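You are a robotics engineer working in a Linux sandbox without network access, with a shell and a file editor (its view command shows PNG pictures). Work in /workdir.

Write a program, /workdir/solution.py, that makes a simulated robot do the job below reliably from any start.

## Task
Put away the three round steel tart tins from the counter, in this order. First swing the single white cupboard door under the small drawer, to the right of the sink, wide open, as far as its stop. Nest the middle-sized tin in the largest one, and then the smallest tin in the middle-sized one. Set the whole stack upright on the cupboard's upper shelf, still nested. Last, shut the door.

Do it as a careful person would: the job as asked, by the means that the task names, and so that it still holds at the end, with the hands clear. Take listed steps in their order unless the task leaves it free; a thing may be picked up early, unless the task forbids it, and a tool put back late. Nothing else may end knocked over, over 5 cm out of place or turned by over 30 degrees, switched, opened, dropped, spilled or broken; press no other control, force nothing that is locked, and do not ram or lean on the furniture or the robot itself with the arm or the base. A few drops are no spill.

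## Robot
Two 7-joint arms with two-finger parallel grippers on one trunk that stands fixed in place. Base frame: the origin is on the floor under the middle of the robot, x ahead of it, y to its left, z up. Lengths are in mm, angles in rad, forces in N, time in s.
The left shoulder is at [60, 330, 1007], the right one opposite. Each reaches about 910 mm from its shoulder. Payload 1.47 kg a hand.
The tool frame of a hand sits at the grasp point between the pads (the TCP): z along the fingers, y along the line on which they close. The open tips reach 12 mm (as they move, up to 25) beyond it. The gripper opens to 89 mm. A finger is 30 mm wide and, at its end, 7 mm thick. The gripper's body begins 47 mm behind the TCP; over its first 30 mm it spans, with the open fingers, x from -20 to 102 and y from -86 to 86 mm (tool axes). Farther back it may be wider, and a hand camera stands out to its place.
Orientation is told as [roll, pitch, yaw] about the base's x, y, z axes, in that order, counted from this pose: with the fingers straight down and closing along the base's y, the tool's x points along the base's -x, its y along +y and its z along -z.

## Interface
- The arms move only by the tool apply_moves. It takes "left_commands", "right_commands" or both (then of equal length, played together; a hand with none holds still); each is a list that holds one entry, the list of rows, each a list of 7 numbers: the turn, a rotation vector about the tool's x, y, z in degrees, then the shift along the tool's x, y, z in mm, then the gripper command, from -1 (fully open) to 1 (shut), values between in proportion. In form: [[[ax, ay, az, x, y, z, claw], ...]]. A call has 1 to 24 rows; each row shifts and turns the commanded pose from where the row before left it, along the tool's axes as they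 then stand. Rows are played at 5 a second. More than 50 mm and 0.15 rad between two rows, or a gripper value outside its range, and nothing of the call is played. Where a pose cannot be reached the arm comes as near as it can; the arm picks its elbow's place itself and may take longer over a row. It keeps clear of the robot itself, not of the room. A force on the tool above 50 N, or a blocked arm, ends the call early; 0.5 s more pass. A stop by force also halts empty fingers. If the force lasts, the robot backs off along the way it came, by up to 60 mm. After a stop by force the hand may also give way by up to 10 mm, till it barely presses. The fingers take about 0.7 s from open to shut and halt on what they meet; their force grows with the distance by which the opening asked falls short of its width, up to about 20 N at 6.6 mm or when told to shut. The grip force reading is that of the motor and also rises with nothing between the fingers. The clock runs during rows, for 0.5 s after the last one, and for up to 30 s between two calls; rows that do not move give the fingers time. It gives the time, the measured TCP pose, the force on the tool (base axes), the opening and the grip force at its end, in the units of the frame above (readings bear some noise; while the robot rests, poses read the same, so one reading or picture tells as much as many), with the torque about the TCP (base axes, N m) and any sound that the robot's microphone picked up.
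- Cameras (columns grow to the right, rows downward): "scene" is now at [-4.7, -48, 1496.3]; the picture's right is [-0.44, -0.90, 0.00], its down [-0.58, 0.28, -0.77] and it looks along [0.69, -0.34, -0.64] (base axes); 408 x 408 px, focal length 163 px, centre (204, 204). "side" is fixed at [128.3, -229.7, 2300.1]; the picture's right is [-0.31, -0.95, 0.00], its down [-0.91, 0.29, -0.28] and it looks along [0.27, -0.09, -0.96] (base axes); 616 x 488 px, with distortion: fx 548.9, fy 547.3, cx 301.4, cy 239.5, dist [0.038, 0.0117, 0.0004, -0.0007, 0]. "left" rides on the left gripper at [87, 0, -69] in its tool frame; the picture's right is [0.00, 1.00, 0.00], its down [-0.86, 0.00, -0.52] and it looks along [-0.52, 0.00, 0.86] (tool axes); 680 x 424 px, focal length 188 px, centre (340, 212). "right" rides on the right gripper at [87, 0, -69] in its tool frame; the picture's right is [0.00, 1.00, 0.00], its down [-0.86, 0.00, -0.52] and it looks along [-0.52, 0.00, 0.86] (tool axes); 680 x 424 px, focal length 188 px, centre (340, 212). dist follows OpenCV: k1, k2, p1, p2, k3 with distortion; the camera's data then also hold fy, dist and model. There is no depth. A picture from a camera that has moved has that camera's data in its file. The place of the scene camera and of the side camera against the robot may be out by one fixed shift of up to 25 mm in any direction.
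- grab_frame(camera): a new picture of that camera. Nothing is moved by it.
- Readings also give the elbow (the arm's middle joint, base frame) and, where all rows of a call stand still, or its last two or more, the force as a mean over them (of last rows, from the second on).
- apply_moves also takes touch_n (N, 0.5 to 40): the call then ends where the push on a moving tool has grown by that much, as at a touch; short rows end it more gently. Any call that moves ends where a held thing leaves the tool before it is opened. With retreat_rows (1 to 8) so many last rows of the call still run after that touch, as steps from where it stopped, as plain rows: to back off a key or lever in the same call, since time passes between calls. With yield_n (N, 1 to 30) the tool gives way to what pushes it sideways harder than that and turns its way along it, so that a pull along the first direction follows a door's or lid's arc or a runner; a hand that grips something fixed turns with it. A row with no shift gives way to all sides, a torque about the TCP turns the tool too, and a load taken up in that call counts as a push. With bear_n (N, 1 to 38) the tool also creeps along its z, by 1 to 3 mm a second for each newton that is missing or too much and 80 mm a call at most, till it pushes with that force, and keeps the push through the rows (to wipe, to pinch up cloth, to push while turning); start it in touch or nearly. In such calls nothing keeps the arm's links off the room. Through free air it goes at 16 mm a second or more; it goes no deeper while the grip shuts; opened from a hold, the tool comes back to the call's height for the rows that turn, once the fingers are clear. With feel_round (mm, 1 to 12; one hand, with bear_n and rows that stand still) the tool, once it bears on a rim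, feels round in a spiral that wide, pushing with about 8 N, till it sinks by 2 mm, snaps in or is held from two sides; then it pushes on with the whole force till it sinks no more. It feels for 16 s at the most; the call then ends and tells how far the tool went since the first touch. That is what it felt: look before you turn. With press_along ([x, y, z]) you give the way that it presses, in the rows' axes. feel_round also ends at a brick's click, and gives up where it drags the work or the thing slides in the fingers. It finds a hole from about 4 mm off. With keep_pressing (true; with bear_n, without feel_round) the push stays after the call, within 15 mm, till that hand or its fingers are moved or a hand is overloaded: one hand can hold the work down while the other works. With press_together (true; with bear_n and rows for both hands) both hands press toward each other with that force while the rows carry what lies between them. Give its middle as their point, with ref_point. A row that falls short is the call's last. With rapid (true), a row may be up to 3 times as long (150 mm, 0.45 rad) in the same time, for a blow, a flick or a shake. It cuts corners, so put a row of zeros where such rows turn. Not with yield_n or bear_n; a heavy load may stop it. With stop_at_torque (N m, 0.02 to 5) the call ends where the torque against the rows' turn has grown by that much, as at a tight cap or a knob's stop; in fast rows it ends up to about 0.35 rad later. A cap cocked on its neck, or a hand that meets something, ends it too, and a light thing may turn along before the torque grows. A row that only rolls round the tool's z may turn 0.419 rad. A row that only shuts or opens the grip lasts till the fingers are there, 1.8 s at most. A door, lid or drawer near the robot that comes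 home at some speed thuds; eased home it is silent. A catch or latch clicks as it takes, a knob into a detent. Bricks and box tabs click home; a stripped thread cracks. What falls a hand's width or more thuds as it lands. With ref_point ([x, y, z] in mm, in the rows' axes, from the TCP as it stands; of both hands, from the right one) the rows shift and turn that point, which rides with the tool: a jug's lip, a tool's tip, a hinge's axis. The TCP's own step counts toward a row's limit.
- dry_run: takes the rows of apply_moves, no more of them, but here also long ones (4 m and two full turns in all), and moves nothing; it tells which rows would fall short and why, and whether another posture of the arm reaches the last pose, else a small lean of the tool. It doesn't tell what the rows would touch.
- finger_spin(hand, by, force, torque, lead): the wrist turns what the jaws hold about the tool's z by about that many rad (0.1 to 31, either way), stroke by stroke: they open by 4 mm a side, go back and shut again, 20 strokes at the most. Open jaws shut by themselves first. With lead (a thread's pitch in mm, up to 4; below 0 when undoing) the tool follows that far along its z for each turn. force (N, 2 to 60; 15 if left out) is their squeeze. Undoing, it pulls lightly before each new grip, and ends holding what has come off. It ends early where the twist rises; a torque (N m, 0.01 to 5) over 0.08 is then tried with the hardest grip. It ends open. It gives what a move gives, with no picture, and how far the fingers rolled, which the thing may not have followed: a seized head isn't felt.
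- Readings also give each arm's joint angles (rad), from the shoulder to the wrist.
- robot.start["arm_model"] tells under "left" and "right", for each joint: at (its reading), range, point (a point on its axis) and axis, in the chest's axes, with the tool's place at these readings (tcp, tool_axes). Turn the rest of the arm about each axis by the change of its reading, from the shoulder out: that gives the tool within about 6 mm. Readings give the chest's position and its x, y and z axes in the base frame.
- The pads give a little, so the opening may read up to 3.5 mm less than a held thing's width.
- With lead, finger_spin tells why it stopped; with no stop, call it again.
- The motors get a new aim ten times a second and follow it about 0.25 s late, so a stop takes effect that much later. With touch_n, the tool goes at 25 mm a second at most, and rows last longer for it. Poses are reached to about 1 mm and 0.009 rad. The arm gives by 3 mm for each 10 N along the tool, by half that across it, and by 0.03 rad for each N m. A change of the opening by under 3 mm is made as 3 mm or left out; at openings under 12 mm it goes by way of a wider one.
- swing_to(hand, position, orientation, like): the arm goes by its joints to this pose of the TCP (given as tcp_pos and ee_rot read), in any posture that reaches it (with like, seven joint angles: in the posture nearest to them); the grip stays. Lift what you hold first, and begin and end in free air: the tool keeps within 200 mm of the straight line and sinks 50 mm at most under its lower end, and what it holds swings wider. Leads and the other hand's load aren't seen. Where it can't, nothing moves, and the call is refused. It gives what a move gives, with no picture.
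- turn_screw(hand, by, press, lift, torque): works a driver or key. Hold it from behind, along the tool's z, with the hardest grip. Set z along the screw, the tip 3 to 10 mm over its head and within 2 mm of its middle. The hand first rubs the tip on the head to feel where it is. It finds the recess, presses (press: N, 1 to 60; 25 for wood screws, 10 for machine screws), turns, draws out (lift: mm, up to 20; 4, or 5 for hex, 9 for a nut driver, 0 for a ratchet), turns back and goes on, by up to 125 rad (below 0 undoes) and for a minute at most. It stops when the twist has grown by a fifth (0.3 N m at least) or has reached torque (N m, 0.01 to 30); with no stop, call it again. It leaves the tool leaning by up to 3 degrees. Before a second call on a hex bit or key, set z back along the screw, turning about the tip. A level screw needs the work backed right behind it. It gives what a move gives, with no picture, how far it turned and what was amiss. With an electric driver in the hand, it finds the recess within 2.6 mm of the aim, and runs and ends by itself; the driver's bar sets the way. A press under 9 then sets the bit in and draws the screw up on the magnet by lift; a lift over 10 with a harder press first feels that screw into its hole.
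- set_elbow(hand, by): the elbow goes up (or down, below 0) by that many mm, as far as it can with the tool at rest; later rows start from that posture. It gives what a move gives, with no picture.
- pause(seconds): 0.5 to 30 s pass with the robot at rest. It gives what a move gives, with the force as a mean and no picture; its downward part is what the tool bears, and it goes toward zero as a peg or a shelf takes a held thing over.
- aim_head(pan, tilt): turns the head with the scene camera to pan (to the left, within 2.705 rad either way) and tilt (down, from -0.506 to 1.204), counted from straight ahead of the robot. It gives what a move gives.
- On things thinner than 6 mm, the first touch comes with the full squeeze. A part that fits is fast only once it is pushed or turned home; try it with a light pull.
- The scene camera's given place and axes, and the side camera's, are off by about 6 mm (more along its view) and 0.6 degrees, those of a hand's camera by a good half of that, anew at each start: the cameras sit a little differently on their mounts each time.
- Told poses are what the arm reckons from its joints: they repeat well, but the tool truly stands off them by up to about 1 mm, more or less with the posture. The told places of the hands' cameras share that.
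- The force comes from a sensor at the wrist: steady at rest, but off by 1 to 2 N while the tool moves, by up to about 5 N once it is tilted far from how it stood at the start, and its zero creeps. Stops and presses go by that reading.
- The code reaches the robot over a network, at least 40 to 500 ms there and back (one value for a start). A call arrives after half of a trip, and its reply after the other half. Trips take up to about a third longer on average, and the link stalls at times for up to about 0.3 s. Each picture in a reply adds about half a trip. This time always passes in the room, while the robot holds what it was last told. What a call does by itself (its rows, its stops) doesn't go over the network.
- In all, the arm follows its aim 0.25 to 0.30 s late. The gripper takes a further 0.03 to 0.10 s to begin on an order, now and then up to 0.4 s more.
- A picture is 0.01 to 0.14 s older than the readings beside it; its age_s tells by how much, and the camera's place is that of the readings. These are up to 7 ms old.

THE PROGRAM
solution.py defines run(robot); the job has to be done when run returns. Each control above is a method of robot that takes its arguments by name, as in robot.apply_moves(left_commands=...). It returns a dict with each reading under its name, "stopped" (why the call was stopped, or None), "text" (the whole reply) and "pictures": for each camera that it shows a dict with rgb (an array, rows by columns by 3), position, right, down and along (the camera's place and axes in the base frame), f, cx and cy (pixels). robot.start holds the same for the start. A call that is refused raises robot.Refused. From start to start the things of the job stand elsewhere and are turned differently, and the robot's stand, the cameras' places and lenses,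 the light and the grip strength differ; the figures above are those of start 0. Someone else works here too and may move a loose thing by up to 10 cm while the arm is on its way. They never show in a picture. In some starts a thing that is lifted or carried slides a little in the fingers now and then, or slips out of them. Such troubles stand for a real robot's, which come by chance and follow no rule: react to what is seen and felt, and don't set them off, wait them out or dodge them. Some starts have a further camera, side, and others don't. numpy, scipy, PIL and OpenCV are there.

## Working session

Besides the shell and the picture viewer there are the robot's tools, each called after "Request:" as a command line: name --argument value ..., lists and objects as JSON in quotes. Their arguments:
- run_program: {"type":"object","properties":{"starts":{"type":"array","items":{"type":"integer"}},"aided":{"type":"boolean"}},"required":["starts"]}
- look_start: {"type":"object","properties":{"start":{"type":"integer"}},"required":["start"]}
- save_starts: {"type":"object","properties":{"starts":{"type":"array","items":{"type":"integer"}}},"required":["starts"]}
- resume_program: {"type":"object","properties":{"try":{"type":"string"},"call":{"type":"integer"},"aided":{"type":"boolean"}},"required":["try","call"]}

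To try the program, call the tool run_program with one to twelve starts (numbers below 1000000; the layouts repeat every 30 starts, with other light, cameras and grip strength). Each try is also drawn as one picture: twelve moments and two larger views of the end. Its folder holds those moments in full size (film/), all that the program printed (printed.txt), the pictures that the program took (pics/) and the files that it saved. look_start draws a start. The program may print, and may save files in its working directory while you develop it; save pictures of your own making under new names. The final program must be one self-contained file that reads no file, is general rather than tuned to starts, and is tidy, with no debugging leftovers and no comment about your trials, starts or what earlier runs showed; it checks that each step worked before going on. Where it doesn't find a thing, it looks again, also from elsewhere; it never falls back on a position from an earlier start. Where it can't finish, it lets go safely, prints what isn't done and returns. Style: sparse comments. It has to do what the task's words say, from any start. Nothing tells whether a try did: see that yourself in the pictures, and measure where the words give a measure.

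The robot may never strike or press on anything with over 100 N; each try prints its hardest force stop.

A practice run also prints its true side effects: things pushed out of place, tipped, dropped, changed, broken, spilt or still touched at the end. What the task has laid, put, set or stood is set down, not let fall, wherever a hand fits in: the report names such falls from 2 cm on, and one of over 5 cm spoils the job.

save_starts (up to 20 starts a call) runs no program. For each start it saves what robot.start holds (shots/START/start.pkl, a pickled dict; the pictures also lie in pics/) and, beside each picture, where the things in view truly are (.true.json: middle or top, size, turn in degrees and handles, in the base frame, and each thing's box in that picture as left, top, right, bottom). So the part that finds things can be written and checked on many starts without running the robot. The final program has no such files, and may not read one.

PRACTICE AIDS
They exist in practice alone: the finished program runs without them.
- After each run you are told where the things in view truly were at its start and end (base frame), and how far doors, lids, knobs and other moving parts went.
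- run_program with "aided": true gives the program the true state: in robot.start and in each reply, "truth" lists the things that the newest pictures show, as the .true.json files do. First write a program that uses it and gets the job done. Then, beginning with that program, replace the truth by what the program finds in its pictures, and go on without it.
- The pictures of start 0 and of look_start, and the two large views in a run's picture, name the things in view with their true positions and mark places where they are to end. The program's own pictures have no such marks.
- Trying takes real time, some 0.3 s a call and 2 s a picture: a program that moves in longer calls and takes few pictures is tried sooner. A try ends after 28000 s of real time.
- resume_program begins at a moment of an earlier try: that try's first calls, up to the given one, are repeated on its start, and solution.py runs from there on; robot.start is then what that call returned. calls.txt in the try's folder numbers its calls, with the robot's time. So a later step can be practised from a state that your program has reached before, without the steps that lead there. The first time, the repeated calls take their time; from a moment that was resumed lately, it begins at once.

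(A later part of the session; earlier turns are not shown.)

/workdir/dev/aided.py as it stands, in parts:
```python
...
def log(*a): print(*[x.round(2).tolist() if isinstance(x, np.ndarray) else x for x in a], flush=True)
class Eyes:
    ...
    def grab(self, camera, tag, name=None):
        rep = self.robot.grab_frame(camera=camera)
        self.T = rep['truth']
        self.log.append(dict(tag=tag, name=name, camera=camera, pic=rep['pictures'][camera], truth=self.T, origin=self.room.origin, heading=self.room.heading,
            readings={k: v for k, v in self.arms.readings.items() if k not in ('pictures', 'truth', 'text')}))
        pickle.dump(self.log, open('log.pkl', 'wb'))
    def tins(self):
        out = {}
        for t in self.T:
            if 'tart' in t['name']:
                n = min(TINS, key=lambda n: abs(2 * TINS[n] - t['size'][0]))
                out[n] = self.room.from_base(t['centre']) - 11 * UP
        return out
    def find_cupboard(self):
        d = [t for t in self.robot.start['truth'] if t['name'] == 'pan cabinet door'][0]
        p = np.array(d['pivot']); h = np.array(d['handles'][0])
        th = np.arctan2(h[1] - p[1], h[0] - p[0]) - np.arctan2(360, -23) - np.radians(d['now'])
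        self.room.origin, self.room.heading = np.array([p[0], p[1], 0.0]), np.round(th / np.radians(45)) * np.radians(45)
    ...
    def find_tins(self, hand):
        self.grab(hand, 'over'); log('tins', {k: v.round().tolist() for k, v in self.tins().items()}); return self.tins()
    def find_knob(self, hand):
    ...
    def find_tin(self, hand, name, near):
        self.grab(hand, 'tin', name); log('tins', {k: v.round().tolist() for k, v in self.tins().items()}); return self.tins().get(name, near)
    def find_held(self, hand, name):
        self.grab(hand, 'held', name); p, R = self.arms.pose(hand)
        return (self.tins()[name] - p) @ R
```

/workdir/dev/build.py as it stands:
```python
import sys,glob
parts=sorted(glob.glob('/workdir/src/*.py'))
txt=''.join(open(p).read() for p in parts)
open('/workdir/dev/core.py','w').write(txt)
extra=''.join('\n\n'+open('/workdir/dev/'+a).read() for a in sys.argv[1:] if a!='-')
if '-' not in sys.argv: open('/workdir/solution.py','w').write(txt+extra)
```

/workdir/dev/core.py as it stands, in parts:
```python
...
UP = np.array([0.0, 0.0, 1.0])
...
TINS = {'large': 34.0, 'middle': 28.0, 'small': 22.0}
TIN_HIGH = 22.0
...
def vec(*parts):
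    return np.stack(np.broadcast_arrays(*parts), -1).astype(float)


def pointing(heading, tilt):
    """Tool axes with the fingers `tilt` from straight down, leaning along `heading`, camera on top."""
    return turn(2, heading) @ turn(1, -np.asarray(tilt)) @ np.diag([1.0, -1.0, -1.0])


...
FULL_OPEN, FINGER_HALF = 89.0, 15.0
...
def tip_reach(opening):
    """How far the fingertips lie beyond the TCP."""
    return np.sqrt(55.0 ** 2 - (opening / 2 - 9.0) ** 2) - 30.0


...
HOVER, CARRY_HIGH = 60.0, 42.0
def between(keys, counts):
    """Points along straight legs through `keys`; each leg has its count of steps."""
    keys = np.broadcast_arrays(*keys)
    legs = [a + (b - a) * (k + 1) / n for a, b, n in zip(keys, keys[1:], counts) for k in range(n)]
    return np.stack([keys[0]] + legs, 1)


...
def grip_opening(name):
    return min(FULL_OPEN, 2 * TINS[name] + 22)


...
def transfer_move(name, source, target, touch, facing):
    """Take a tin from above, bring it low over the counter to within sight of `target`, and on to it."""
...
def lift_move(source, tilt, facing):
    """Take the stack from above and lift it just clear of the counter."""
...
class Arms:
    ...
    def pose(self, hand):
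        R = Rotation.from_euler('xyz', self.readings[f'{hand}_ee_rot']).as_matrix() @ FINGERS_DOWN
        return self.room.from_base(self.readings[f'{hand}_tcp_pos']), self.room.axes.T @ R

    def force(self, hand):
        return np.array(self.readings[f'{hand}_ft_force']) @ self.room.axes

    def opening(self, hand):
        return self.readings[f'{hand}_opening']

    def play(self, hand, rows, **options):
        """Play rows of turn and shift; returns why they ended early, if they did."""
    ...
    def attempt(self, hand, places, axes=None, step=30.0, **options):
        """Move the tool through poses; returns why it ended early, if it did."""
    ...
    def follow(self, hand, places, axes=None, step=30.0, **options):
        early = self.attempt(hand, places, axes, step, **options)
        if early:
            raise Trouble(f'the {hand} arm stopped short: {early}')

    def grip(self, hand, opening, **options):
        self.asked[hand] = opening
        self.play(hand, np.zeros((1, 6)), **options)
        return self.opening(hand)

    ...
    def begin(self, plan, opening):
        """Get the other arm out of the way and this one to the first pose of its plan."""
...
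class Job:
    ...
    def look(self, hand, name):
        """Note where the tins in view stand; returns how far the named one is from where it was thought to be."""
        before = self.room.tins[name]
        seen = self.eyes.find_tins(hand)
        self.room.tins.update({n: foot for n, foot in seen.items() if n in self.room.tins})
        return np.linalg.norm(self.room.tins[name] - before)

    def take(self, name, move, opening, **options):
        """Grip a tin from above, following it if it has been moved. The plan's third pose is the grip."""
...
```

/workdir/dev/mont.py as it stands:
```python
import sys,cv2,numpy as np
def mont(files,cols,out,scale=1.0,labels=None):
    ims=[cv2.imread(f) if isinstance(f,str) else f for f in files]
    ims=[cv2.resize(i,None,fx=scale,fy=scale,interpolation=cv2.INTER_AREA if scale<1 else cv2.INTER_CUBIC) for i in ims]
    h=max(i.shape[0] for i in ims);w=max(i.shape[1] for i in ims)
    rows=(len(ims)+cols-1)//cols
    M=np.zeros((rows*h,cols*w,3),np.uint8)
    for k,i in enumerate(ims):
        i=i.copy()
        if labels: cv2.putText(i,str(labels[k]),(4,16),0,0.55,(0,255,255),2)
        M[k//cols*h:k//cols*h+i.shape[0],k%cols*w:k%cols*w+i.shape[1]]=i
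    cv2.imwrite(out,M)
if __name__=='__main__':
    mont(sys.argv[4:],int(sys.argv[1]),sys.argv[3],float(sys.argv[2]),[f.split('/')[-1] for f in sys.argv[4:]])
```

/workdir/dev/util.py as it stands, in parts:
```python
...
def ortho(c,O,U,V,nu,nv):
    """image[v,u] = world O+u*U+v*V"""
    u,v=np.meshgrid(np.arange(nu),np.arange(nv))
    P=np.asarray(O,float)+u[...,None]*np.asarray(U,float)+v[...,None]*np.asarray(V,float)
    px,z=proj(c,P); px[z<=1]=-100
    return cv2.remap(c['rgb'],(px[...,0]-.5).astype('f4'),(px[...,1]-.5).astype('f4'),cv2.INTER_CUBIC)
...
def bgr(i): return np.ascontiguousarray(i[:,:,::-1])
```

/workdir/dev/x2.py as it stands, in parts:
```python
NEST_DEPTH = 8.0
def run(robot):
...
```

Request:
run_program --starts '[0]' --aided true

```text
start 0: the program crashed; ended at 31 s after 19 calls; force stops 0; side effects: none; picture: runs/012_start0/film.png
truly, at the start (base frame, mm): pan cabinet door middle [558.0, -414.0, 413.0], turned to 0.0 degrees (shut 0.0, open 105.0); tart mold middle [802.0, -577.0, 926.0], turned -162.0 degrees; tart mold middle [721.0, -256.0, 926.0], turned 44.0 degrees; tart mold middle [599.0, -354.0, 926.0], turned -112.0 degrees
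truly, at the end (base frame, mm): pan cabinet door middle [558.0, -414.0, 413.0], turned to 0.0 degrees (shut 0.0, open 105.0); tart mold middle [753.0, -465.0, 926.0], turned -163.0 degrees; tart mold middle [721.0, -256.0, 926.0], turned 44.0 degrees; tart mold middle [599.0, -354.0, 926.0], turned -112.0 degrees; cutlery drawer middle [736.0, -412.0, 778.0], slid to 0.0 (shut 0.0, open 359.0); dish brush middle [900.0, -331.0, 930.0], turned 75.0 degrees; wine glass middle [1040.0, -465.0, 1015.0], turned -90.0 degrees; wine glass middle [1030.0, -340.0, 1015.0], turned -90.0 degrees; goblet middle [1050.0, -225.0, 985.0], turned -90.0 degrees; plug-in night light middle [1135.0, -535.0, 1087.0], turned -90.0 degrees
truly, parts that move: pan cabinet door turns from 0 (shut) to 105 (open) degrees: 0 at the start, 0 to 0 on the way, 0 at the end; dishwasher start button slides from 0 (shut) to 3 (open) mm: -0 at the start, -0 to -0 on the way, -0 at the end; dishwasher quick wash button slides from 0 (shut) to 3 (open) mm: -0 at the start, -0 to -0 on the way, -0 at the end; cutlery drawer slides from 0 (shut) to 359 (open) mm: 0 at the start, 0 to 0 on the way, 0 at the end
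plan look over the counter right cost 0.1 slack 51 [16.8, 60.0, 30.0, 0.5]
tins {'middle': [252.0, 31.0, 915.0], 'large': [171.0, 352.0, 915.0], 'small': [49.0, 254.0, 915.0]}
plan take the middle tin right cost 0.2 slack 27 [0.53, -0.52, -0.16]
tins {'middle': [252.0, 31.0, 915.0], 'large': [171.0, 352.0, 915.0], 'small': [49.0, 254.0, 915.0]}
tins {'middle': [252.0, 31.0, 915.0], 'large': [171.0, 352.0, 915.0], 'small': [49.0, 254.0, 915.0]}
tins {'middle': [252.0, 31.0, 915.0], 'large': [171.0, 352.0, 915.0], 'small': [49.0, 254.0, 915.0]}
width 56.0 [-0.1, 0.4, -0.4]
Traceback (most recent call last):
  File "solution.py", line 861, in run
    arms.follow(hand, plan.P[3:10], plan.R[3:10], step=20)
    ~~~~~~~~~~~^^^^^^^^^^^^^^^^^^^^^^^^^^^^^^^^^^^^^^^^^^^
  File "solution.py", line 576, in follow
    raise Trouble(f'the {hand} arm stopped short: {early}')
<run_path>.Trouble: the right arm stopped short: stopped in row 13 (right hand): the held thing left the tool; the commanded pose is now the measured one
```

```bash
cd /workdir && sed -i 's/NEST_DEPTH = 8.0/NEST_DEPTH = 10.0/; s/15 \* UP/16.5 * UP/g' dev/x2.py && ./py dev/build.py aided.py x2.py; cat runs/012_start0/calls.txt | tail -8 | cut -c1-200
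```

```text
12 20.2 s apply_moves
13 20.5 s grab_frame
14 22.0 s apply_moves
15 22.3 s grab_frame
16 24.6 s apply_moves
17 24.9 s grab_frame
18 27.2 s apply_moves
19 30.5 s apply_moves
```

Request:
run_program --starts '[0]' --aided true

```text
start 0: the program ran to its end; ended at 98 s after 67 calls; force stops 0; side effects: none; picture: runs/013_start0/film.png
truly, at the start (base frame, mm): pan cabinet door middle [558.0, -414.0, 413.0], turned to 0.0 degrees (shut 0.0, open 105.0); tart mold middle [802.0, -577.0, 926.0], turned -162.0 degrees; tart mold middle [721.0, -256.0, 926.0], turned 44.0 degrees; tart mold middle [599.0, -354.0, 926.0], turned -112.0 degrees
truly, at the end (base frame, mm): pan cabinet door middle [558.0, -414.0, 413.0], turned to 0.0 degrees (shut 0.0, open 105.0); tart mold middle [720.0, -250.0, 930.0], turned -158.0 degrees; tart mold middle [721.0, -250.0, 926.0], turned 56.0 degrees; tart mold middle [599.0, -354.0, 926.0], turned -112.0 degrees; dish brush middle [900.0, -331.0, 930.0], turned 75.0 degrees; cutlery drawer middle [736.0, -412.0, 778.0], slid to 0.0 (shut 0.0, open 359.0); wine glass middle [1030.0, -340.0, 1015.0], turned -90.0 degrees; goblet middle [1050.0, -225.0, 985.0], turned -90.0 degrees; pot brush middle [1000.0, -35.0, 988.0], turned -90.0 degrees; hand soap bottle middle [1052.0, -95.0, 1002.0], turned -115.0 degrees; hand soap pump middle [1042.0, -91.0, 1115.0], slid to -0.0 (shut 0.0, open 14.0); wine glass middle [1040.0, -465.0, 1015.0], turned -90.0 degrees; cold tap middle [1050.0, 35.0, 986.0], turned to 0.0 degrees (shut 0.0, open 80.0)
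truly, parts that move: pan cabinet door turns from 0 (shut) to 105 (open) degrees: 0 at the start, 0 to 0 on the way, 0 at the end; dishwasher start button slides from 0 (shut) to 3 (open) mm: -0 at the start, -0 to -0 on the way, -0 at the end; dishwasher quick wash button slides from 0 (shut) to 3 (open) mm: -0 at the start, -0 to -0 on the way, -0 at the end; cutlery drawer slides from 0 (shut) to 359 (open) mm: 0 at the start, 0 to 0 on the way, 0 at the end; hand soap pump slides from 0 (shut) to 14 (open) mm: -0 at the start, -0 to -0 on the way, -0 at the end; cold tap turns from 0 (shut) to 80 (open) degrees: 0 at the start, 0 to 0 on the way, 0 at the end
plan look over the counter right cost 0.1 slack 51 [16.8, 60.0, 30.0, 0.5]
tins {'middle': [252.0, 31.0, 915.0], 'large': [171.0, 352.0, 915.0], 'small': [49.0, 254.0, 915.0]}
plan take the middle tin right cost 0.3 slack 26 [0.53, -0.52, -0.14]
tins {'middle': [252.0, 31.0, 915.0], 'large': [171.0, 352.0, 915.0], 'small': [49.0, 254.0, 915.0]}
tins {'middle': [252.0, 31.0, 915.0], 'large': [171.0, 352.0, 915.0], 'small': [49.0, 254.0, 915.0]}
tins {'middle': [252.0, 31.0, 915.0], 'large': [171.0, 352.0, 915.0], 'small': [49.0, 254.0, 915.0]}
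width 56.0 [0.1, 0.3, 0.3]
[-15.62, 0.77, 34.88] [-16.58, 0.0, 34.93]
into stopped in row 1 (right hand): the force on the tool changed by as much as was asked; the commanded pose now lies on the row's line, as far along as the tool got [0.24, -0.03, 21.19]
middle rel yaw 1.0 tilt 11 [0.04, -1.23, 0.08, -1.44] c 0.6975118131341729 56.0
middle rel yaw -10.0 tilt 11 [0.49, -0.85, 0.74, -1.31] c 0.8462672213960962 56.0
middle rel yaw -12.0 tilt 11 [0.36, -0.5, 1.2, -1.56] c 0.9072166893180933 56.0
middle rel yaw -12.0 tilt 11 [1.02, 0.09, 0.53, -1.38] c 0.7091217321969007 56.0
middle rel yaw -12.0 tilt 11 [0.16, -1.19, 0.87, -1.46] c 0.9197896128157623 56.0
deep stopped in row 1 (right hand): the force on the tool changed by as much as was asked; the commanded pose now lies on the row's line, as far along as the tool got [1.92, 3.69, 12.39] [0.1, 0.2, 0.9]
tins {'middle': [170.0, 358.0, 919.0], 'large': [171.0, 358.0, 915.0], 'small': [49.0, 254.0, 915.0]}
```

```bash
cd /workdir && cat > dev/v1.py <<'E'
import sys,pickle
from util import *
ims=[];labs=[]
for run,idx in (('009_start6',[(8,56),(9,68),(9,56),(16,44),(24,68),(24,44)]),('013_start0',[(4,56),(5,68)])):
    L=pickle.load(open(f'runs/{run}/log.pkl','rb'))
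    for i,d in idx:
        e=L[i]; c=e['pic']; c={k:(np.array(v) if isinstance(v,list) else v) for k,v in c.items()}
        t=[t for t in e['truth'] if 'tart' in t['name'] and t['size'][0]==d][0]
        C=np.array(t['centre'])+[0,0,11]
        s=0.25; n=340
        im=bgr(ortho(c,C+[-n/2*s,n/2*s,0],[s,0,0],[0,-s,0],n,n))
        im=np.clip(255*(im/255.)**0.7,0,255).astype('u1')
        for a in range(0,360,45):
            p=(int(n/2+d/2/s*np.cos(np.radians(a))),int(n/2-d/2/s*np.sin(np.radians(a)))); cv2.circle(im,p,2,(0,0,255),-1)
        ims.append(im); labs.append(f'{run[:3]} {i} {d}')
mont(ims,4,'view/m.png',1,labs)
E
./py dev/v1.py
```

```text
(no output)
```

View /workdir/view/m.png

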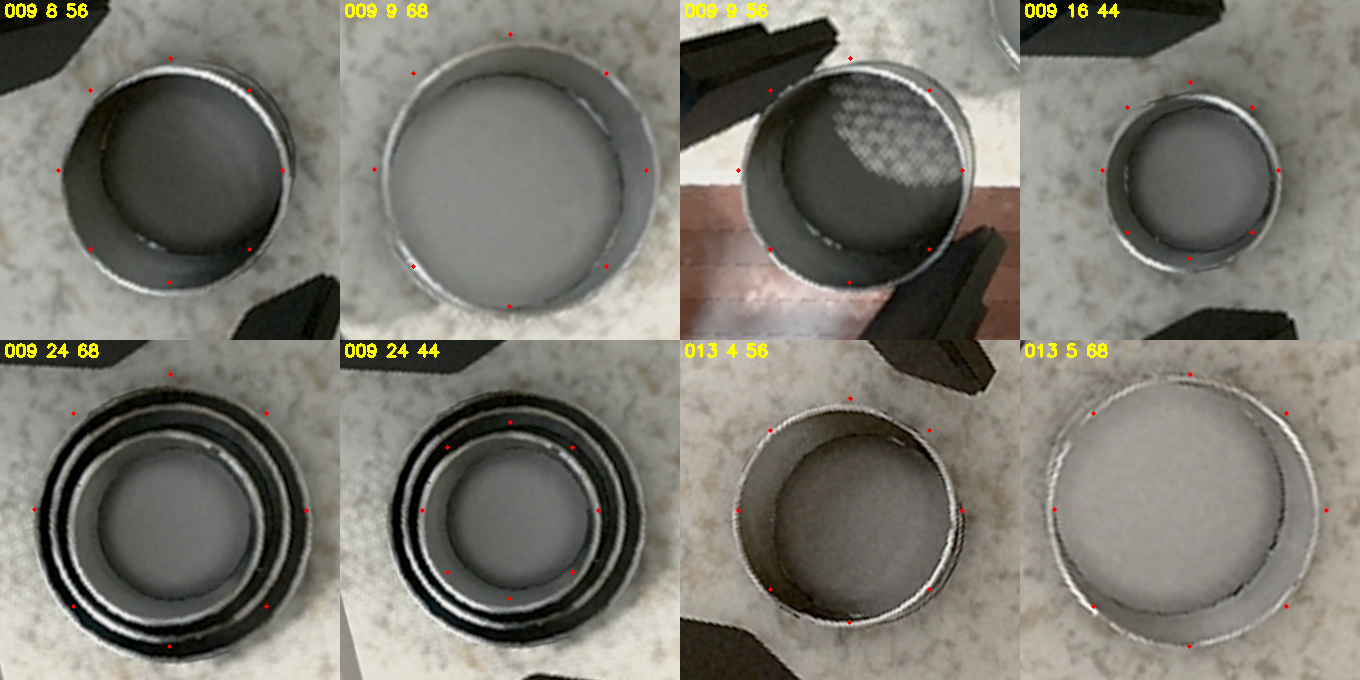

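```bash
cd /workdir && cat > dev/x3.py <<'E'
def run(robot):
    job = Job(robot); arms, room, eyes = job.arms, job.room, job.eyes
    job.find_cupboard()
    def T(n): return [t for t in eyes.T if 'tart' in t['name'] and abs(t['size'][0] - 2 * TINS[n]) < 3][0]
    for name in ('large', 'small'):
        plan = job.plan('x', lift_move(room.tins[name][None], 0.3, job.facing)); hand = plan.hand
        arms.begin(plan, FULL_OPEN)
        h0 = job.facing + plan.u[0]
        for tilt, depth, wall in ((0.0, 21, 0), (0.0, 10, 0), (0.7, 5, 1), (0.7, 8, 1), (0.0, 5, 1)):
            eyes.grab(hand, 'x'); foot = eyes.tins()[name]
            yaw = np.radians(T(name)['yaw']) - room.heading + np.pi / 8
            h = h0 + (yaw - h0 + np.pi / 8) % (np.pi / 4) - np.pi / 8
            R = pointing(h, tilt)
            op = 20 if wall else 2 * TINS[name] + 14
            low = R @ [-15 if tilt else 0, 0, tip_reach(6 if wall else 2 * TINS[name] - 4)]
            P = foot + (22 - depth) * UP - low + wall * (TINS[name] * 0.924 - 2) * R[:, 1]
            arms.grip(hand, op)
            arms.follow(hand, P + 35 * UP, R); st = arms.attempt(hand, P, R, touch_n=3)
            w = arms.grip(hand, 0); robot.pause(seconds=1.0); arms.play(hand, np.zeros((2, 6)))
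            eyes.grab(hand, 'x')
            log(name, tilt, depth, wall, bool(st), 'w', w, arms.opening(hand), arms.force(hand), eyes.tins()[name] - foot, T(name)['yaw'], T(name)['tilt'], np.degrees(h))
            arms.grip(hand, op); arms.follow(hand, P + 40 * UP, R)
E
./py dev/build.py aided.py x3.py
```

```text
(no output)
```

Request:
run_program --starts '[0]' --aided true

```text
start 0: the program ran to its end; ended at 161 s after 114 calls; force stops 0; side effects: none; picture: runs/014_start0/film.png
truly, at the start (base frame, mm): pan cabinet door middle [558.0, -414.0, 413.0], turned to 0.0 degrees (shut 0.0, open 105.0); tart mold middle [802.0, -577.0, 926.0], turned -162.0 degrees; tart mold middle [721.0, -256.0, 926.0], turned 44.0 degrees; tart mold middle [599.0, -354.0, 926.0], turned -112.0 degrees
truly, at the end (base frame, mm): pan cabinet door middle [558.0, -414.0, 413.0], turned to 0.0 degrees (shut 0.0, open 105.0); tart mold middle [802.0, -577.0, 926.0], turned -162.0 degrees; tart mold middle [720.0, -255.0, 926.0], turned 44.0 degrees; tart mold middle [592.0, -355.0, 926.0], turned -112.0 degrees; cutlery drawer middle [736.0, -412.0, 778.0], slid to 0.0 (shut 0.0, open 359.0); dish brush middle [900.0, -331.0, 930.0], turned 75.0 degrees
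truly, parts that move: pan cabinet door turns from 0 (shut) to 105 (open) degrees: 0 at the start, 0 to 0 on the way, 0 at the end; dishwasher start button slides from 0 (shut) to 3 (open) mm: -0 at the start, -0 to -0 on the way, -0 at the end; dishwasher quick wash button slides from 0 (shut) to 3 (open) mm: -0 at the start, -0 to -0 on the way, -0 at the end; cutlery drawer slides from 0 (shut) to 359 (open) mm: 0 at the start, 0 to 0 on the way, 0 at the end; hand soap pump slides from 0 (shut) to 14 (open) mm: -0 at the start, -0 to -0 on the way, -0 at the end; cold tap turns from 0 (shut) to 80 (open) degrees: 0 at the start, 0 to 0 on the way, 0 at the end
plan look over the counter right cost 0.1 slack 51 [16.8, 60.0, 30.0, 0.5]
tins {'middle': [252.0, 31.0, 915.0], 'large': [171.0, 352.0, 915.0], 'small': [49.0, 254.0, 915.0]}
plan x right cost 0.4 slack 19 [0.15]
large 0.0 21 0 False w 67.9 67.9 [0.1, -0.3, 0.0] [0.0, 1.0, 0.0] 44.0 0 21.5
large 0.0 10 0 False w 62.9 62.9 [0.1, -0.4, 0.4] [0.0, 1.0, 0.0] 44.0 0 21.5
large 0.7 5 1 False w 2.9 2.9 [0.2, 0.3, 0.8] [-1.0, 0.0, 0.0] 44.0 0 21.5
large 0.7 8 1 False w 2.9 2.9 [0.3, -0.3, 0.8] [0.0, 1.0, 0.0] 44.0 0 21.5
large 0.0 5 1 False w 5.5 5.5 [0.1, 0.0, -0.2] [0.0, -2.0, 0.0] 44.0 0 21.5
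plan x right cost 0.2 slack 27 [-1.9]
small 0.0 21 0 False w 44.1 44.1 [-0.3, 0.0, 2.5] [-1.0, 0.0, 0.0] -112.0 0 -89.5
small 0.0 10 0 False w 40.3 40.3 [0.3, -0.5, -0.1] [-1.0, 0.0, 0.0] -112.0 0 -89.5
small 0.7 5 1 False w 2.9 2.9 [0.4, 0.2, -0.5] [0.0, 0.0, 0.0] -112.0 0 -89.5
small 0.7 8 1 False w 2.9 2.9 [0.1, 0.8, 2.3] [-1.0, -1.0, 0.0] -112.0 0 -89.5
small 0.0 5 1 False w 10.4 10.4 [0.4, -0.1, 0.5] [-4.0, 0.0, 0.0] -113.0 0 -89.5
```

```bash
cd /workdir && cat > dev/x4.py <<'E'
def run(robot):
    job = Job(robot); arms, room, eyes = job.arms, job.room, job.eyes
    job.find_cupboard()
    rng = np.random.default_rng(1)
    def T(n): return [t for t in eyes.T if 'tart' in t['name'] and abs(t['size'][0] - 2 * TINS[n]) < 3][0]
    for name, outer in (('middle', 'large'), ('small', 'middle')):
        plan = job.take(name, lambda: transfer_move(name, room.tins[name][None], room.tins['large'][None], ('large',), job.facing), grip_opening(name))
        hand = plan.hand
        arms.follow(hand, plan.P[3:10], plan.R[3:10], step=20)
        heading, tilt = job.facing + plan.u[1] + plan.u[2], plan.u[0]
        f = vec(np.cos(heading), np.sin(heading), 0); side = np.cross(UP, f)
        home = eyes.tins()['large']
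        for ex, ey, ez in ((0, 0, 0), (0, 2, 0), (3, -2, 0), (-3, -3, 0), (0, 4, 0), (0, 2, 1.5), (0, -2, -1.5)):
            held = eyes.find_held(hand, name); target = eyes.tins()[outer]
            R = pointing(heading, tilt)
            edge = held + (TINS[name] * f) @ R
            C = target + TIN_HIGH * UP + TINS[name] * f + ex * f + ey * side + ez * UP
            keys = np.array([(-7, 10, .21), (-7, -2.5, .21), (4, -3, .21), (7, -5.5, .21), (10, -6, 0), (9.5, -7, 0)])
            keys = between(list(keys[:, None]), (1, 4, 3, 6, 1))[0]
            Rs = pointing(heading, tilt - keys[:, 2])
            P = C + keys[:, :1] * f + keys[:, 1:2] * UP - Rs @ edge
            arms.follow(hand, P[0], Rs[0])
            st = arms.attempt(hand, P[1:], Rs[1:], step=3)
            F = arms.force(hand)
            eyes.grab(hand, 'x')
            log(name, (ex, ey, ez), st, 'F', F, 'rel', eyes.tins()[name] - eyes.tins()[outer], 'tilts', T(name)['tilt'], T(outer)['tilt'], 'dragged', (eyes.tins()[outer] - target) @ np.array([f, side, UP]).T, arms.opening(hand))
            p = arms.pose(hand)[0]
            arms.follow(hand, p + (home - eyes.tins()[outer]) * [1, 1, 0], step=5)
            if (ex, ey, ez) != (0, -2, -1.5):
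                arms.follow(hand, arms.pose(hand)[0] + 20 * UP, step=5)
        arms.grip(hand, 2 * TINS[name] + 8)
        arms.follow(hand, arms.pose(hand)[0] + HOVER * UP)
        del room.tins[name]
        room.tins['large'] = eyes.find_tin(hand, 'large', target)
E
./py dev/build.py aided.py x4.py
```

```text
(no output)
```

Request:
run_program --starts '[4]' --aided true

```text
start 4: the program crashed; ended at 107 s after 71 calls; force stops 0; side effects: none; picture: runs/015_start4/film.png
truly, at the start (base frame, mm): pan cabinet door middle [558.0, -414.0, 413.0], turned to 0.0 degrees (shut 0.0, open 105.0); tart mold middle [617.0, -578.0, 926.0], turned -150.0 degrees; tart mold middle [719.0, -377.0, 926.0], turned -70.0 degrees; tart mold middle [586.0, -444.0, 926.0], turned -79.0 degrees
truly, at the end (base frame, mm): pan cabinet door middle [558.0, -414.0, 413.0], turned to 0.0 degrees (shut 0.0, open 105.0); tart mold middle [719.0, -377.0, 930.0], turned -164.0 degrees; tart mold middle [719.0, -377.0, 926.0], turned -65.0 degrees; tart mold middle [611.0, -418.0, 926.0], turned -72.0 degrees; cutlery drawer middle [736.0, -412.0, 778.0], slid to 0.0 (shut 0.0, open 359.0); dish brush middle [900.0, -331.0, 930.0], turned 75.0 degrees; wine glass middle [1030.0, -340.0, 1015.0], turned -90.0 degrees; wine glass middle [1040.0, -465.0, 1015.0], turned -90.0 degrees; dishwasher quick wash button middle [534.0, 628.0, 785.0], slid to -0.0 (shut 0.0, open 3.0)
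truly, parts that move: pan cabinet door turns from 0 (shut) to 105 (open) degrees: 0 at the start, 0 to 0 on the way, 0 at the end; dishwasher start button slides from 0 (shut) to 3 (open) mm: -0 at the start, -0 to -0 on the way, -0 at the end; dishwasher quick wash button slides from 0 (shut) to 3 (open) mm: -0 at the start, -0 to -0 on the way, -0 at the end; cutlery drawer slides from 0 (shut) to 359 (open) mm: 0 at the start, 0 to 0 on the way, 0 at the end; hand soap pump slides from 0 (shut) to 14 (open) mm: -0 at the start, -0 to -0 on the way, -0 at the end
plan look over the counter right cost 0.1 slack 79 [51.66, 32.67, 29.85, 0.5]
tins {'middle': [67.0, 30.0, 915.0], 'large': [169.0, 231.0, 915.0], 'small': [36.0, 164.0, 915.0]}
plan take the middle tin right cost 0.1 slack 23 [0.45, -0.91, 0.0]
tins {'middle': [67.0, 30.0, 915.0], 'large': [169.0, 231.0, 915.0], 'small': [36.0, 164.0, 915.0]}
tins {'middle': [67.0, 30.0, 915.0], 'large': [169.0, 231.0, 915.0], 'small': [36.0, 164.0, 915.0]}
tins {'middle': [67.0, 30.0, 915.0], 'large': [169.0, 231.0, 915.0], 'small': [36.0, 164.0, 915.0]}
width 55.2 [0.2, -0.2, 2.5]
middle (0, 0, 0) None F [0.2, 0.0, -0.1] rel [0.0, 0.0, 14.0] tilts 2 0 dragged [4.21, 0.52, 0.0] 51.6
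middle (0, 2, 0) None F [-0.2, 0.3, 7.1] rel [2.0, 0.0, 22.0] tilts 3 0 dragged [9.83, 1.21, 0.0] 51.6
middle (3, -2, 0) None F [0.2, 0.1, 0.0] rel [0.0, 0.0, 14.0] tilts 2 0 dragged [12.98, -1.25, 0.0] 51.6
middle (-3, -3, 0) None F [-0.1, 0.4, -0.1] rel [1.0, -1.0, 16.0] tilts 2 0 dragged [6.13, -3.52, 0.0] 51.6
middle (0, 4, 0) None F [0.4, 0.3, 0.1] rel [0.0, 0.0, 15.0] tilts 3 0 dragged [10.27, 3.4, 0.0] 51.6
middle (0, 2, 1.5) None F [-1.4, 0.4, 6.8] rel [6.0, -4.0, 22.0] tilts 3 0 dragged [3.42, 1.13, 0.0] 51.6
middle (0, -2, -1.5) None F [0.1, 0.5, -0.3] rel [-1.0, 0.0, 12.0] tilts 5 0 dragged [10.96, -2.21, 0.0] 51.6
tins {'middle': [169.0, 231.0, 919.0], 'large': [169.0, 231.0, 915.0], 'small': [36.0, 164.0, 915.0]}
plan take the small tin right cost 0.2 slack 22 [0.43, -1.64, 0.09]
tins {'middle': [169.0, 231.0, 919.0], 'large': [169.0, 231.0, 915.0], 'small': [36.0, 164.0, 915.0]}
tins {'middle': [169.0, 231.0, 919.0], 'large': [169.0, 231.0, 915.0], 'small': [36.0, 164.0, 915.0]}
tins {'middle': [169.0, 231.0, 919.0], 'large': [169.0, 231.0, 915.0], 'small': [36.0, 164.0, 915.0]}
width 40.8 [0.2, 0.3, 0.2]
Traceback (most recent call last):
  File "solution.py", line 861, in run
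    arms.follow(hand, plan.P[3:10], plan.R[3:10], step=20)
    ~~~~~~~~~~~^^^^^^^^^^^^^^^^^^^^^^^^^^^^^^^^^^^^^^^^^^^
  File "solution.py", line 576, in follow
    raise Trouble(f'the {hand} arm stopped short: {early}')
<run_path>.Trouble: the right arm stopped short: stopped in row 7 (right hand): the held thing left the tool; the commanded pose is now the measured one
```

```bash
cd /workdir && cat > dev/x4.py <<'E'
def entry(wig):
    keys = np.array([(-8, 10, .3), (-8, -4, .3), (3, -4.5, .3), (7, -6, .2), (12, -6.5, .08), (13, -7, 0)])
    keys = between(list(keys[:, None]), (1, 4, 6, 8, 4))[0]
    w = np.zeros(len(keys)); w[5:-2] = wig * np.resize([1, 0, -1, 0], len(keys) - 7)
    return keys, w
def run(robot):
    job = Job(robot); arms, room, eyes = job.arms, job.room, job.eyes
    job.find_cupboard()
    rng = np.random.default_rng(int(abs(room.tins['large'][0])))
    def T(n): return [t for t in eyes.T if 'tart' in t['name'] and abs(t['size'][0] - 2 * TINS[n]) < 3][0]
    for name, outer in (('middle', 'large'), ('small', 'middle')):
        while True:
          try:
            plan = job.take(name, lambda: transfer_move(name, room.tins[name][None], room.tins['large'][None], ('large',), job.facing), grip_opening(name))
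            hand = plan.hand
            arms.follow(hand, plan.P[3:10], plan.R[3:10], step=20)
            break
          except Trouble as e:
            log('T', e); arms.grip(hand, 70); arms.follow(hand, arms.pose(hand)[0] + 30 * UP); job.look(hand, name)
        heading, tilt = job.facing + plan.u[1] + plan.u[2], plan.u[0]
        f = vec(np.cos(heading), np.sin(heading), 0); side = np.cross(UP, f)
        home = eyes.tins()['large']
        N = 10
        for k in range(N):
            ex, ey, ez, ea = rng.uniform(-1, 1, 4) * [2.5, 3, 1.5, 0.04]
            wig = 2.5 * (k % 2)
            held = eyes.find_held(hand, name); target = eyes.tins()[outer]
            R = pointing(heading, tilt)
            edge = held + (TINS[name] * f) @ R
            C = target + TIN_HIGH * UP + TINS[name] * f + ex * f + ey * side + ez * UP
            keys, w = entry(wig)
            Rs = pointing(heading, tilt - keys[:, 2] + ea)
            P = C + keys[:, :1] * f + keys[:, 1:2] * UP - Rs @ edge + w[:, None] * side
            arms.follow(hand, P[0], Rs[0])
            st = arms.attempt(hand, P[1:], Rs[1:], step=5)
            F = arms.force(hand)
            eyes.grab(hand, 'x')
            log(name, wig, np.round([ex, ey, ez, 57 * ea], 1), st, 'F', F[2], 'rel', eyes.tins()[name] - eyes.tins()[outer], 'tilts', T(name)['tilt'], T(outer)['tilt'], 'dragged', ((eyes.tins()[outer] - target) @ np.array([f, side]).T).round(), arms.opening(hand))
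            p = arms.pose(hand)[0]
            arms.follow(hand, p + (home - eyes.tins()[outer]) * [1, 1, 0], step=5)
            if k < N - 1:
                arms.follow(hand, arms.pose(hand)[0] + 20 * UP, R, step=5)
        arms.grip(hand, 2 * TINS[name] + 8)
        arms.follow(hand, arms.pose(hand)[0] + HOVER * UP)
        del room.tins[name]
        room.tins['large'] = eyes.find_tin(hand, 'large', target)
E
./py dev/build.py aided.py x4.py; sed -i "s/self.grab(hand, 'over'); log('tins', {k: v.round().tolist() for k, v in self.tins().items()}); return/self.grab(hand, 'over'); return/" dev/aided.py; ./py dev/build.py aided.py x4.py
```

```text
(no output)
```

Request:
run_program --starts '[4,14]' --aided true

```text
start 4: the program ran to its end; ended at 321 s after 202 calls; force stops 0; side effects: none; picture: runs/016_start4/film.png
truly, at the start (base frame, mm): pan cabinet door middle [558.0, -414.0, 413.0], turned to 0.0 degrees (shut 0.0, open 105.0); tart mold middle [617.0, -578.0, 926.0], turned -150.0 degrees; tart mold middle [719.0, -377.0, 926.0], turned -70.0 degrees; tart mold middle [586.0, -444.0, 926.0], turned -79.0 degrees
truly, at the end (base frame, mm): pan cabinet door middle [558.0, -414.0, 413.0], turned to 0.0 degrees (shut 0.0, open 105.0); tart mold middle [719.0, -378.0, 930.0], turned -141.0 degrees; tart mold middle [719.0, -379.0, 926.0], turned -42.0 degrees; tart mold middle [719.0, -377.0, 934.0], turned -52.0 degrees; dish brush middle [900.0, -331.0, 930.0], turned 75.0 degrees; cutlery drawer middle [736.0, -412.0, 778.0], slid to 0.0 (shut 0.0, open 359.0); wine glass middle [1030.0, -340.0, 1015.0], turned -90.0 degrees; wine glass middle [1040.0, -465.0, 1015.0], turned -90.0 degrees; goblet middle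 [1050.0, -225.0, 985.0], turned -90.0 degrees; hand soap bottle middle [1052.0, -95.0, 1002.0], turned -115.0 degrees; hand soap pump middle [1042.0, -91.0, 1115.0], slid to -0.0 (shut 0.0, open 14.0); dishwasher quick wash button middle [534.0, 628.0, 785.0], slid to -0.0 (shut 0.0, open 3.0); plug-in night light middle [1134.0, -535.0, 1087.0], turned -90.0 degrees; pot brush middle [1000.0, -35.0, 988.0], turned -90.0 degrees
truly, parts that move: pan cabinet door turns from 0 (shut) to 105 (open) degrees: 0 at the start, 0 to 0 on the way, 0 at the end; dishwasher start button slides from 0 (shut) to 3 (open) mm: -0 at the start, -0 to -0 on the way, -0 at the end; dishwasher quick wash button slides from 0 (shut) to 3 (open) mm: -0 at the start, -0 to -0 on the way, -0 at the end; cutlery drawer slides from 0 (shut) to 359 (open) mm: 0 at the start, 0 to 0 on the way, 0 at the end; hand soap pump slides from 0 (shut) to 14 (open) mm: -0 at the start, -0 to -0 on the way, -0 at the end
s 1 0 dragged [13.0, 1.0] 51.6
middle 2.5 [-1.5, -1.8, 0.8, 1.0] None F -0.2 rel [-1.0, 0.0, 15.0] tilts 0 0 dragged [12.0, -1.0] 51.6
middle 0.0 [1.0, -2.4, 1.2, -0.8] None F -0.2 rel [1.0, 0.0, 18.0] tilts 1 0 dragged [14.0, -4.0] 51.6
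middle 2.5 [0.1, -0.5, -0.6, 1.2] None F 0.5 rel [0.0, 0.0, 13.0] tilts 1 0 dragged [12.0, 0.0] 51.6
middle 0.0 [2.0, 2.9, -1.2, -0.6] None F 0.3 rel [1.0, 0.0, 15.0] tilts 1 0 dragged [15.0, 3.0] 51.6
middle 2.5 [1.9, -2.0, -0.6, 1.5] None F -0.1 rel [0.0, 0.0, 13.0] tilts 1 0 dragged [13.0, -0.0] 51.6
middle 0.0 [-1.4, -0.5, 0.8, -1.2] None F 0.3 rel [1.0, -1.0, 17.0] tilts 1 0 dragged [11.0, -1.0] 51.6
middle 2.5 [-1.5, 1.8, 0.6, 1.9] None F -0.3 rel [-1.0, 0.0, 16.0] tilts 4 0 dragged [12.0, 2.0] 51.6
middle 0.0 [-0.5, -2.1, 1.4, -0.3] None F -0.1 rel [1.0, -1.0, 17.0] tilts 2 0 dragged [11.0, -2.0] 51.6
middle 2.5 [-1.2, -2.0, 0.9, 1.2] None F -0.3 rel [0.0, -1.0, 15.0] tilts 3 0 dragged [11.0, -2.0] 51.6
tins {'middle': [169.0, 230.0, 919.0], 'large': [169.0, 230.0, 915.0], 'small': [36.0, 164.0, 915.0]}
plan take the small tin right cost 0.2 slack 22 [0.45, -1.64, 0.09]
width 42.4 [0.0, 0.3, 0.1]
T the right arm stopped short: stopped in row 14 (right hand): the held thing left the tool; the commanded pose is now the measured one
plan take the small tin right cost 0.2 slack 22 [0.44, -1.32, 0.03]
width 43.6 [0.2, 0.7, 6.0]
small 0.0 [2.0, -2.7, -0.4, -0.5] None F 0.1 rel [1.0, 0.0, 14.0] tilts 5 0 dragged [17.0, -4.0] 43.6
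small 2.5 [-0.4, 0.2, 0.5, -1.3] None F 5.7 rel [3.0, -7.0, 22.0] tilts 8 1 dragged [5.0, 1.0] 43.6
small 0.0 [1.5, 0.1, 0.4, 1.9] None F 8.8 rel [3.0, -8.0, 22.0] tilts 19 1 dragged [6.0, 2.0] 43.6
small 2.5 [-0.6, 2.2, 0.4, 1.6] None F 6.6 rel [0.0, -2.0, 19.0] tilts 22 0 dragged [10.0, 3.0] 43.2
small 0.0 [2.1, 2.5, 0.5, 2.2] None F 7.2 rel [2.0, -5.0, 22.0] tilts 29 1 dragged [8.0, 3.0] 43.2
small 2.5 [2.2, -0.4, -1.2, 2.2] None F 3.1 rel [0.0, 1.0, 14.0] tilts 28 1 dragged [15.0, -1.0] 40.8
small 0.0 [0.4, 1.3, 0.9, 0.3] None F 7.0 rel [1.0, -5.0, 21.0] tilts 27 1 dragged [8.0, 1.0] 40.8
small 2.5 [-1.2, 1.8, 0.1, -2.0] None F 0.2 rel [-1.0, 2.0, 15.0] tilts 24 0 dragged [14.0, 3.0] 40.8
small 0.0 [0.9, -0.2, 0.4, -1.9] None F 0.1 rel [0.0, 2.0, 14.0] tilts 26 0 dragged [17.0, -2.0] 40.8
small 2.5 [-2.0, -0.3, -0.5, -1.2] None F -0.1 rel [-1.0, 2.0, 16.0] tilts 27 0 dragged [14.0, 0.0] 40.8
tins {'middle': [169.0, 230.0, 919.0], 'large': [169.0, 229.0, 915.0], 'small': [169.0, 231.0, 923.0]}

start 14: the program ran to its end; ended at 259 s after 172 calls; force stops 0; side effects: none; picture: runs/016_start14/film.png
truly, at the start (base frame, mm): pan cabinet door middle [558.0, -414.0, 413.0], turned to 0.0 degrees (shut 0.0, open 105.0); tart mold middle [571.0, -534.0, 926.0], turned 28.0 degrees; tart mold middle [688.0, -580.0, 926.0], turned -64.0 degrees; tart mold middle [720.0, -246.0, 926.0], turned -158.0 degrees
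truly, at the end (base frame, mm): pan cabinet door middle [558.0, -414.0, 413.0], turned to 0.0 degrees (shut 0.0, open 105.0); tart mold middle [691.0, -582.0, 930.0], turned 31.0 degrees; tart mold middle [691.0, -582.0, 926.0], turned -70.0 degrees; tart mold middle [691.0, -583.0, 946.0], turned -166.0 degrees; cutlery drawer middle [736.0, -412.0, 778.0], slid to 0.0 (shut 0.0, open 359.0); wine glass middle [1040.0, -465.0, 1015.0], turned -90.0 degrees; dish brush middle [900.0, -331.0, 930.0], turned 75.0 degrees; wine glass middle [1030.0, -340.0, 1015.0], turned -90.0 degrees; plug-in night light middle [1134.0, -535.0, 1087.0], turned -90.0 degrees; dishwasher quick wash button middle [534.0, 628.0, 785.0], slid to -0.0 (shut 0.0, open 3.0)
truly, parts that move: pan cabinet door turns from 0 (shut) to 105 (open) degrees: 0 at the start, 0 to 0 on the way, 0 at the end; dishwasher start button slides from 0 (shut) to 3 (open) mm: -0 at the start, -0 to -0 on the way, -0 at the end; dishwasher quick wash button slides from 0 (shut) to 3 (open) mm: -0 at the start, -0 to -0 on the way, -0 at the end; cutlery drawer slides from 0 (shut) to 359 (open) mm: 0 at the start, 0 to 0 on the way, 0 at the end; hand soap pump slides from 0 (shut) to 14 (open) mm: -0 at the start, -0 to -0 on the way, -0 at the end; cold tap turns from 0 (shut) to 80 (open) degrees: 0 at the start, 0 to 0 on the way, 0 at the end
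ook over the counter right cost 0.1 slack 53 [50.56, 30.77, 30.0, 0.5]
plan take the middle tin right cost 0.1 slack 23 [0.45, -1.0, -0.03]
width 55.8 [-0.3, -0.1, 0.3]
middle 0.0 [0.4, 1.7, 0.2, 2.0] None F -0.3 rel [0.0, 0.0, 15.0] tilts 2 0 dragged [14.0, 1.0] 55.8
middle 2.5 [1.8, 0.6, 0.4, -1.5] None F -0.1 rel [0.0, 0.0, 16.0] tilts 2 0 dragged [16.0, 1.0] 55.8
middle 0.0 [-2.1, 0.9, -0.4, -1.1] None F 0.1 rel [0.0, -1.0, 13.0] tilts 1 0 dragged [11.0, 0.0] 55.8
middle 2.5 [-1.5, -1.0, 0.2, -1.3] None F 0.1 rel [-1.0, -1.0, 15.0] tilts 1 0 dragged [11.0, 0.0] 55.8
middle 0.0 [-1.0, 1.9, 0.8, 1.4] None F -0.3 rel [0.0, 0.0, 16.0] tilts 4 0 dragged [13.0, 2.0] 55.8
middle 2.5 [-0.5, 2.8, -1.4, 0.2] None F -0.4 rel [0.0, 0.0, 14.0] tilts 3 0 dragged [12.0, 3.0] 55.8
middle 0.0 [-2.4, 2.6, 1.2, 2.1] None F -0.3 rel [0.0, -1.0, 15.0] tilts 6 0 dragged [10.0, 3.0] 55.8
middle 2.5 [-1.2, -2.0, -0.6, -1.3] None F -0.3 rel [0.0, 0.0, 16.0] tilts 3 0 dragged [13.0, -2.0] 55.8
middle 0.0 [0.1, 2.1, -0.9, -1.1] None F -0.4 rel [0.0, 1.0, 14.0] tilts 5 0 dragged [15.0, 3.0] 55.8
middle 2.5 [-0.6, 0.3, 0.9, -0.4] None F -0.1 rel [-1.0, 0.0, 16.0] tilts 9 0 dragged [13.0, 0.0] 55.8
tins {'middle': [137.0, 27.0, 919.0], 'large': [138.0, 27.0, 915.0], 'small': [170.0, 362.0, 915.0]}
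plan take the small tin right cost 0.2 slack 22 [0.44, -0.26, 0.02]
width 43.3 [0.2, 0.2, -0.2]
small 0.0 [-0.6, 1.8, 1.0, 1.8] None F -0.3 rel [1.0, -1.0, 15.0] tilts 2 0 dragged [12.0, 3.0] 43.3
small 2.5 [0.6, 0.9, 0.2, -1.6] None F -0.3 rel [0.0, -1.0, 15.0] tilts 2 0 dragged [13.0, 1.0] 43.3
small 0.0 [1.7, -0.1, 0.6, -1.4] None F -0.4 rel [0.0, 0.0, 17.0] tilts 3 0 dragged [15.0, -1.0] 43.3
small 2.5 [-2.1, 1.4, -0.7, -0.3] None F -0.4 rel [0.0, -1.0, 14.0] tilts 6 0 dragged [10.0, 4.0] 43.3
small 0.0 [-0.4, -3.0, 0.3, 0.0] None F -0.5 rel [-1.0, 0.0, 15.0] tilts 7 0 dragged [13.0, -2.0] 43.3
small 2.5 [1.4, 2.3, 0.5, -1.7] None F 5.8 rel [7.0, 2.0, 22.0] tilts 4 0 dragged [8.0, -0.0] 42.9
small 0.0 [1.0, 1.1, 0.9, -0.2] None F 6.9 rel [11.0, -2.0, 22.0] tilts 7 1 dragged [3.0, -0.0] 41.0
small 2.5 [0.9, -0.1, -1.4, -0.5] None F 1.6 rel [0.0, 0.0, 14.0] tilts 7 0 dragged [14.0, 1.0] 41.0
small 0.0 [-2.4, 0.3, 1.5, 0.4] None F 7.1 rel [8.0, -2.0, 22.0] tilts 8 1 dragged [3.0, -0.0] 41.0
small 2.5 [-2.2, 1.1, 1.4, 0.5] None F 6.4 rel [10.0, -2.0, 22.0] tilts 7 1 dragged [1.0, 0.0] 40.6
tins {'middle': [141.0, 26.0, 919.0], 'large': [141.0, 26.0, 915.0], 'small': [141.0, 25.0, 935.0]}
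```

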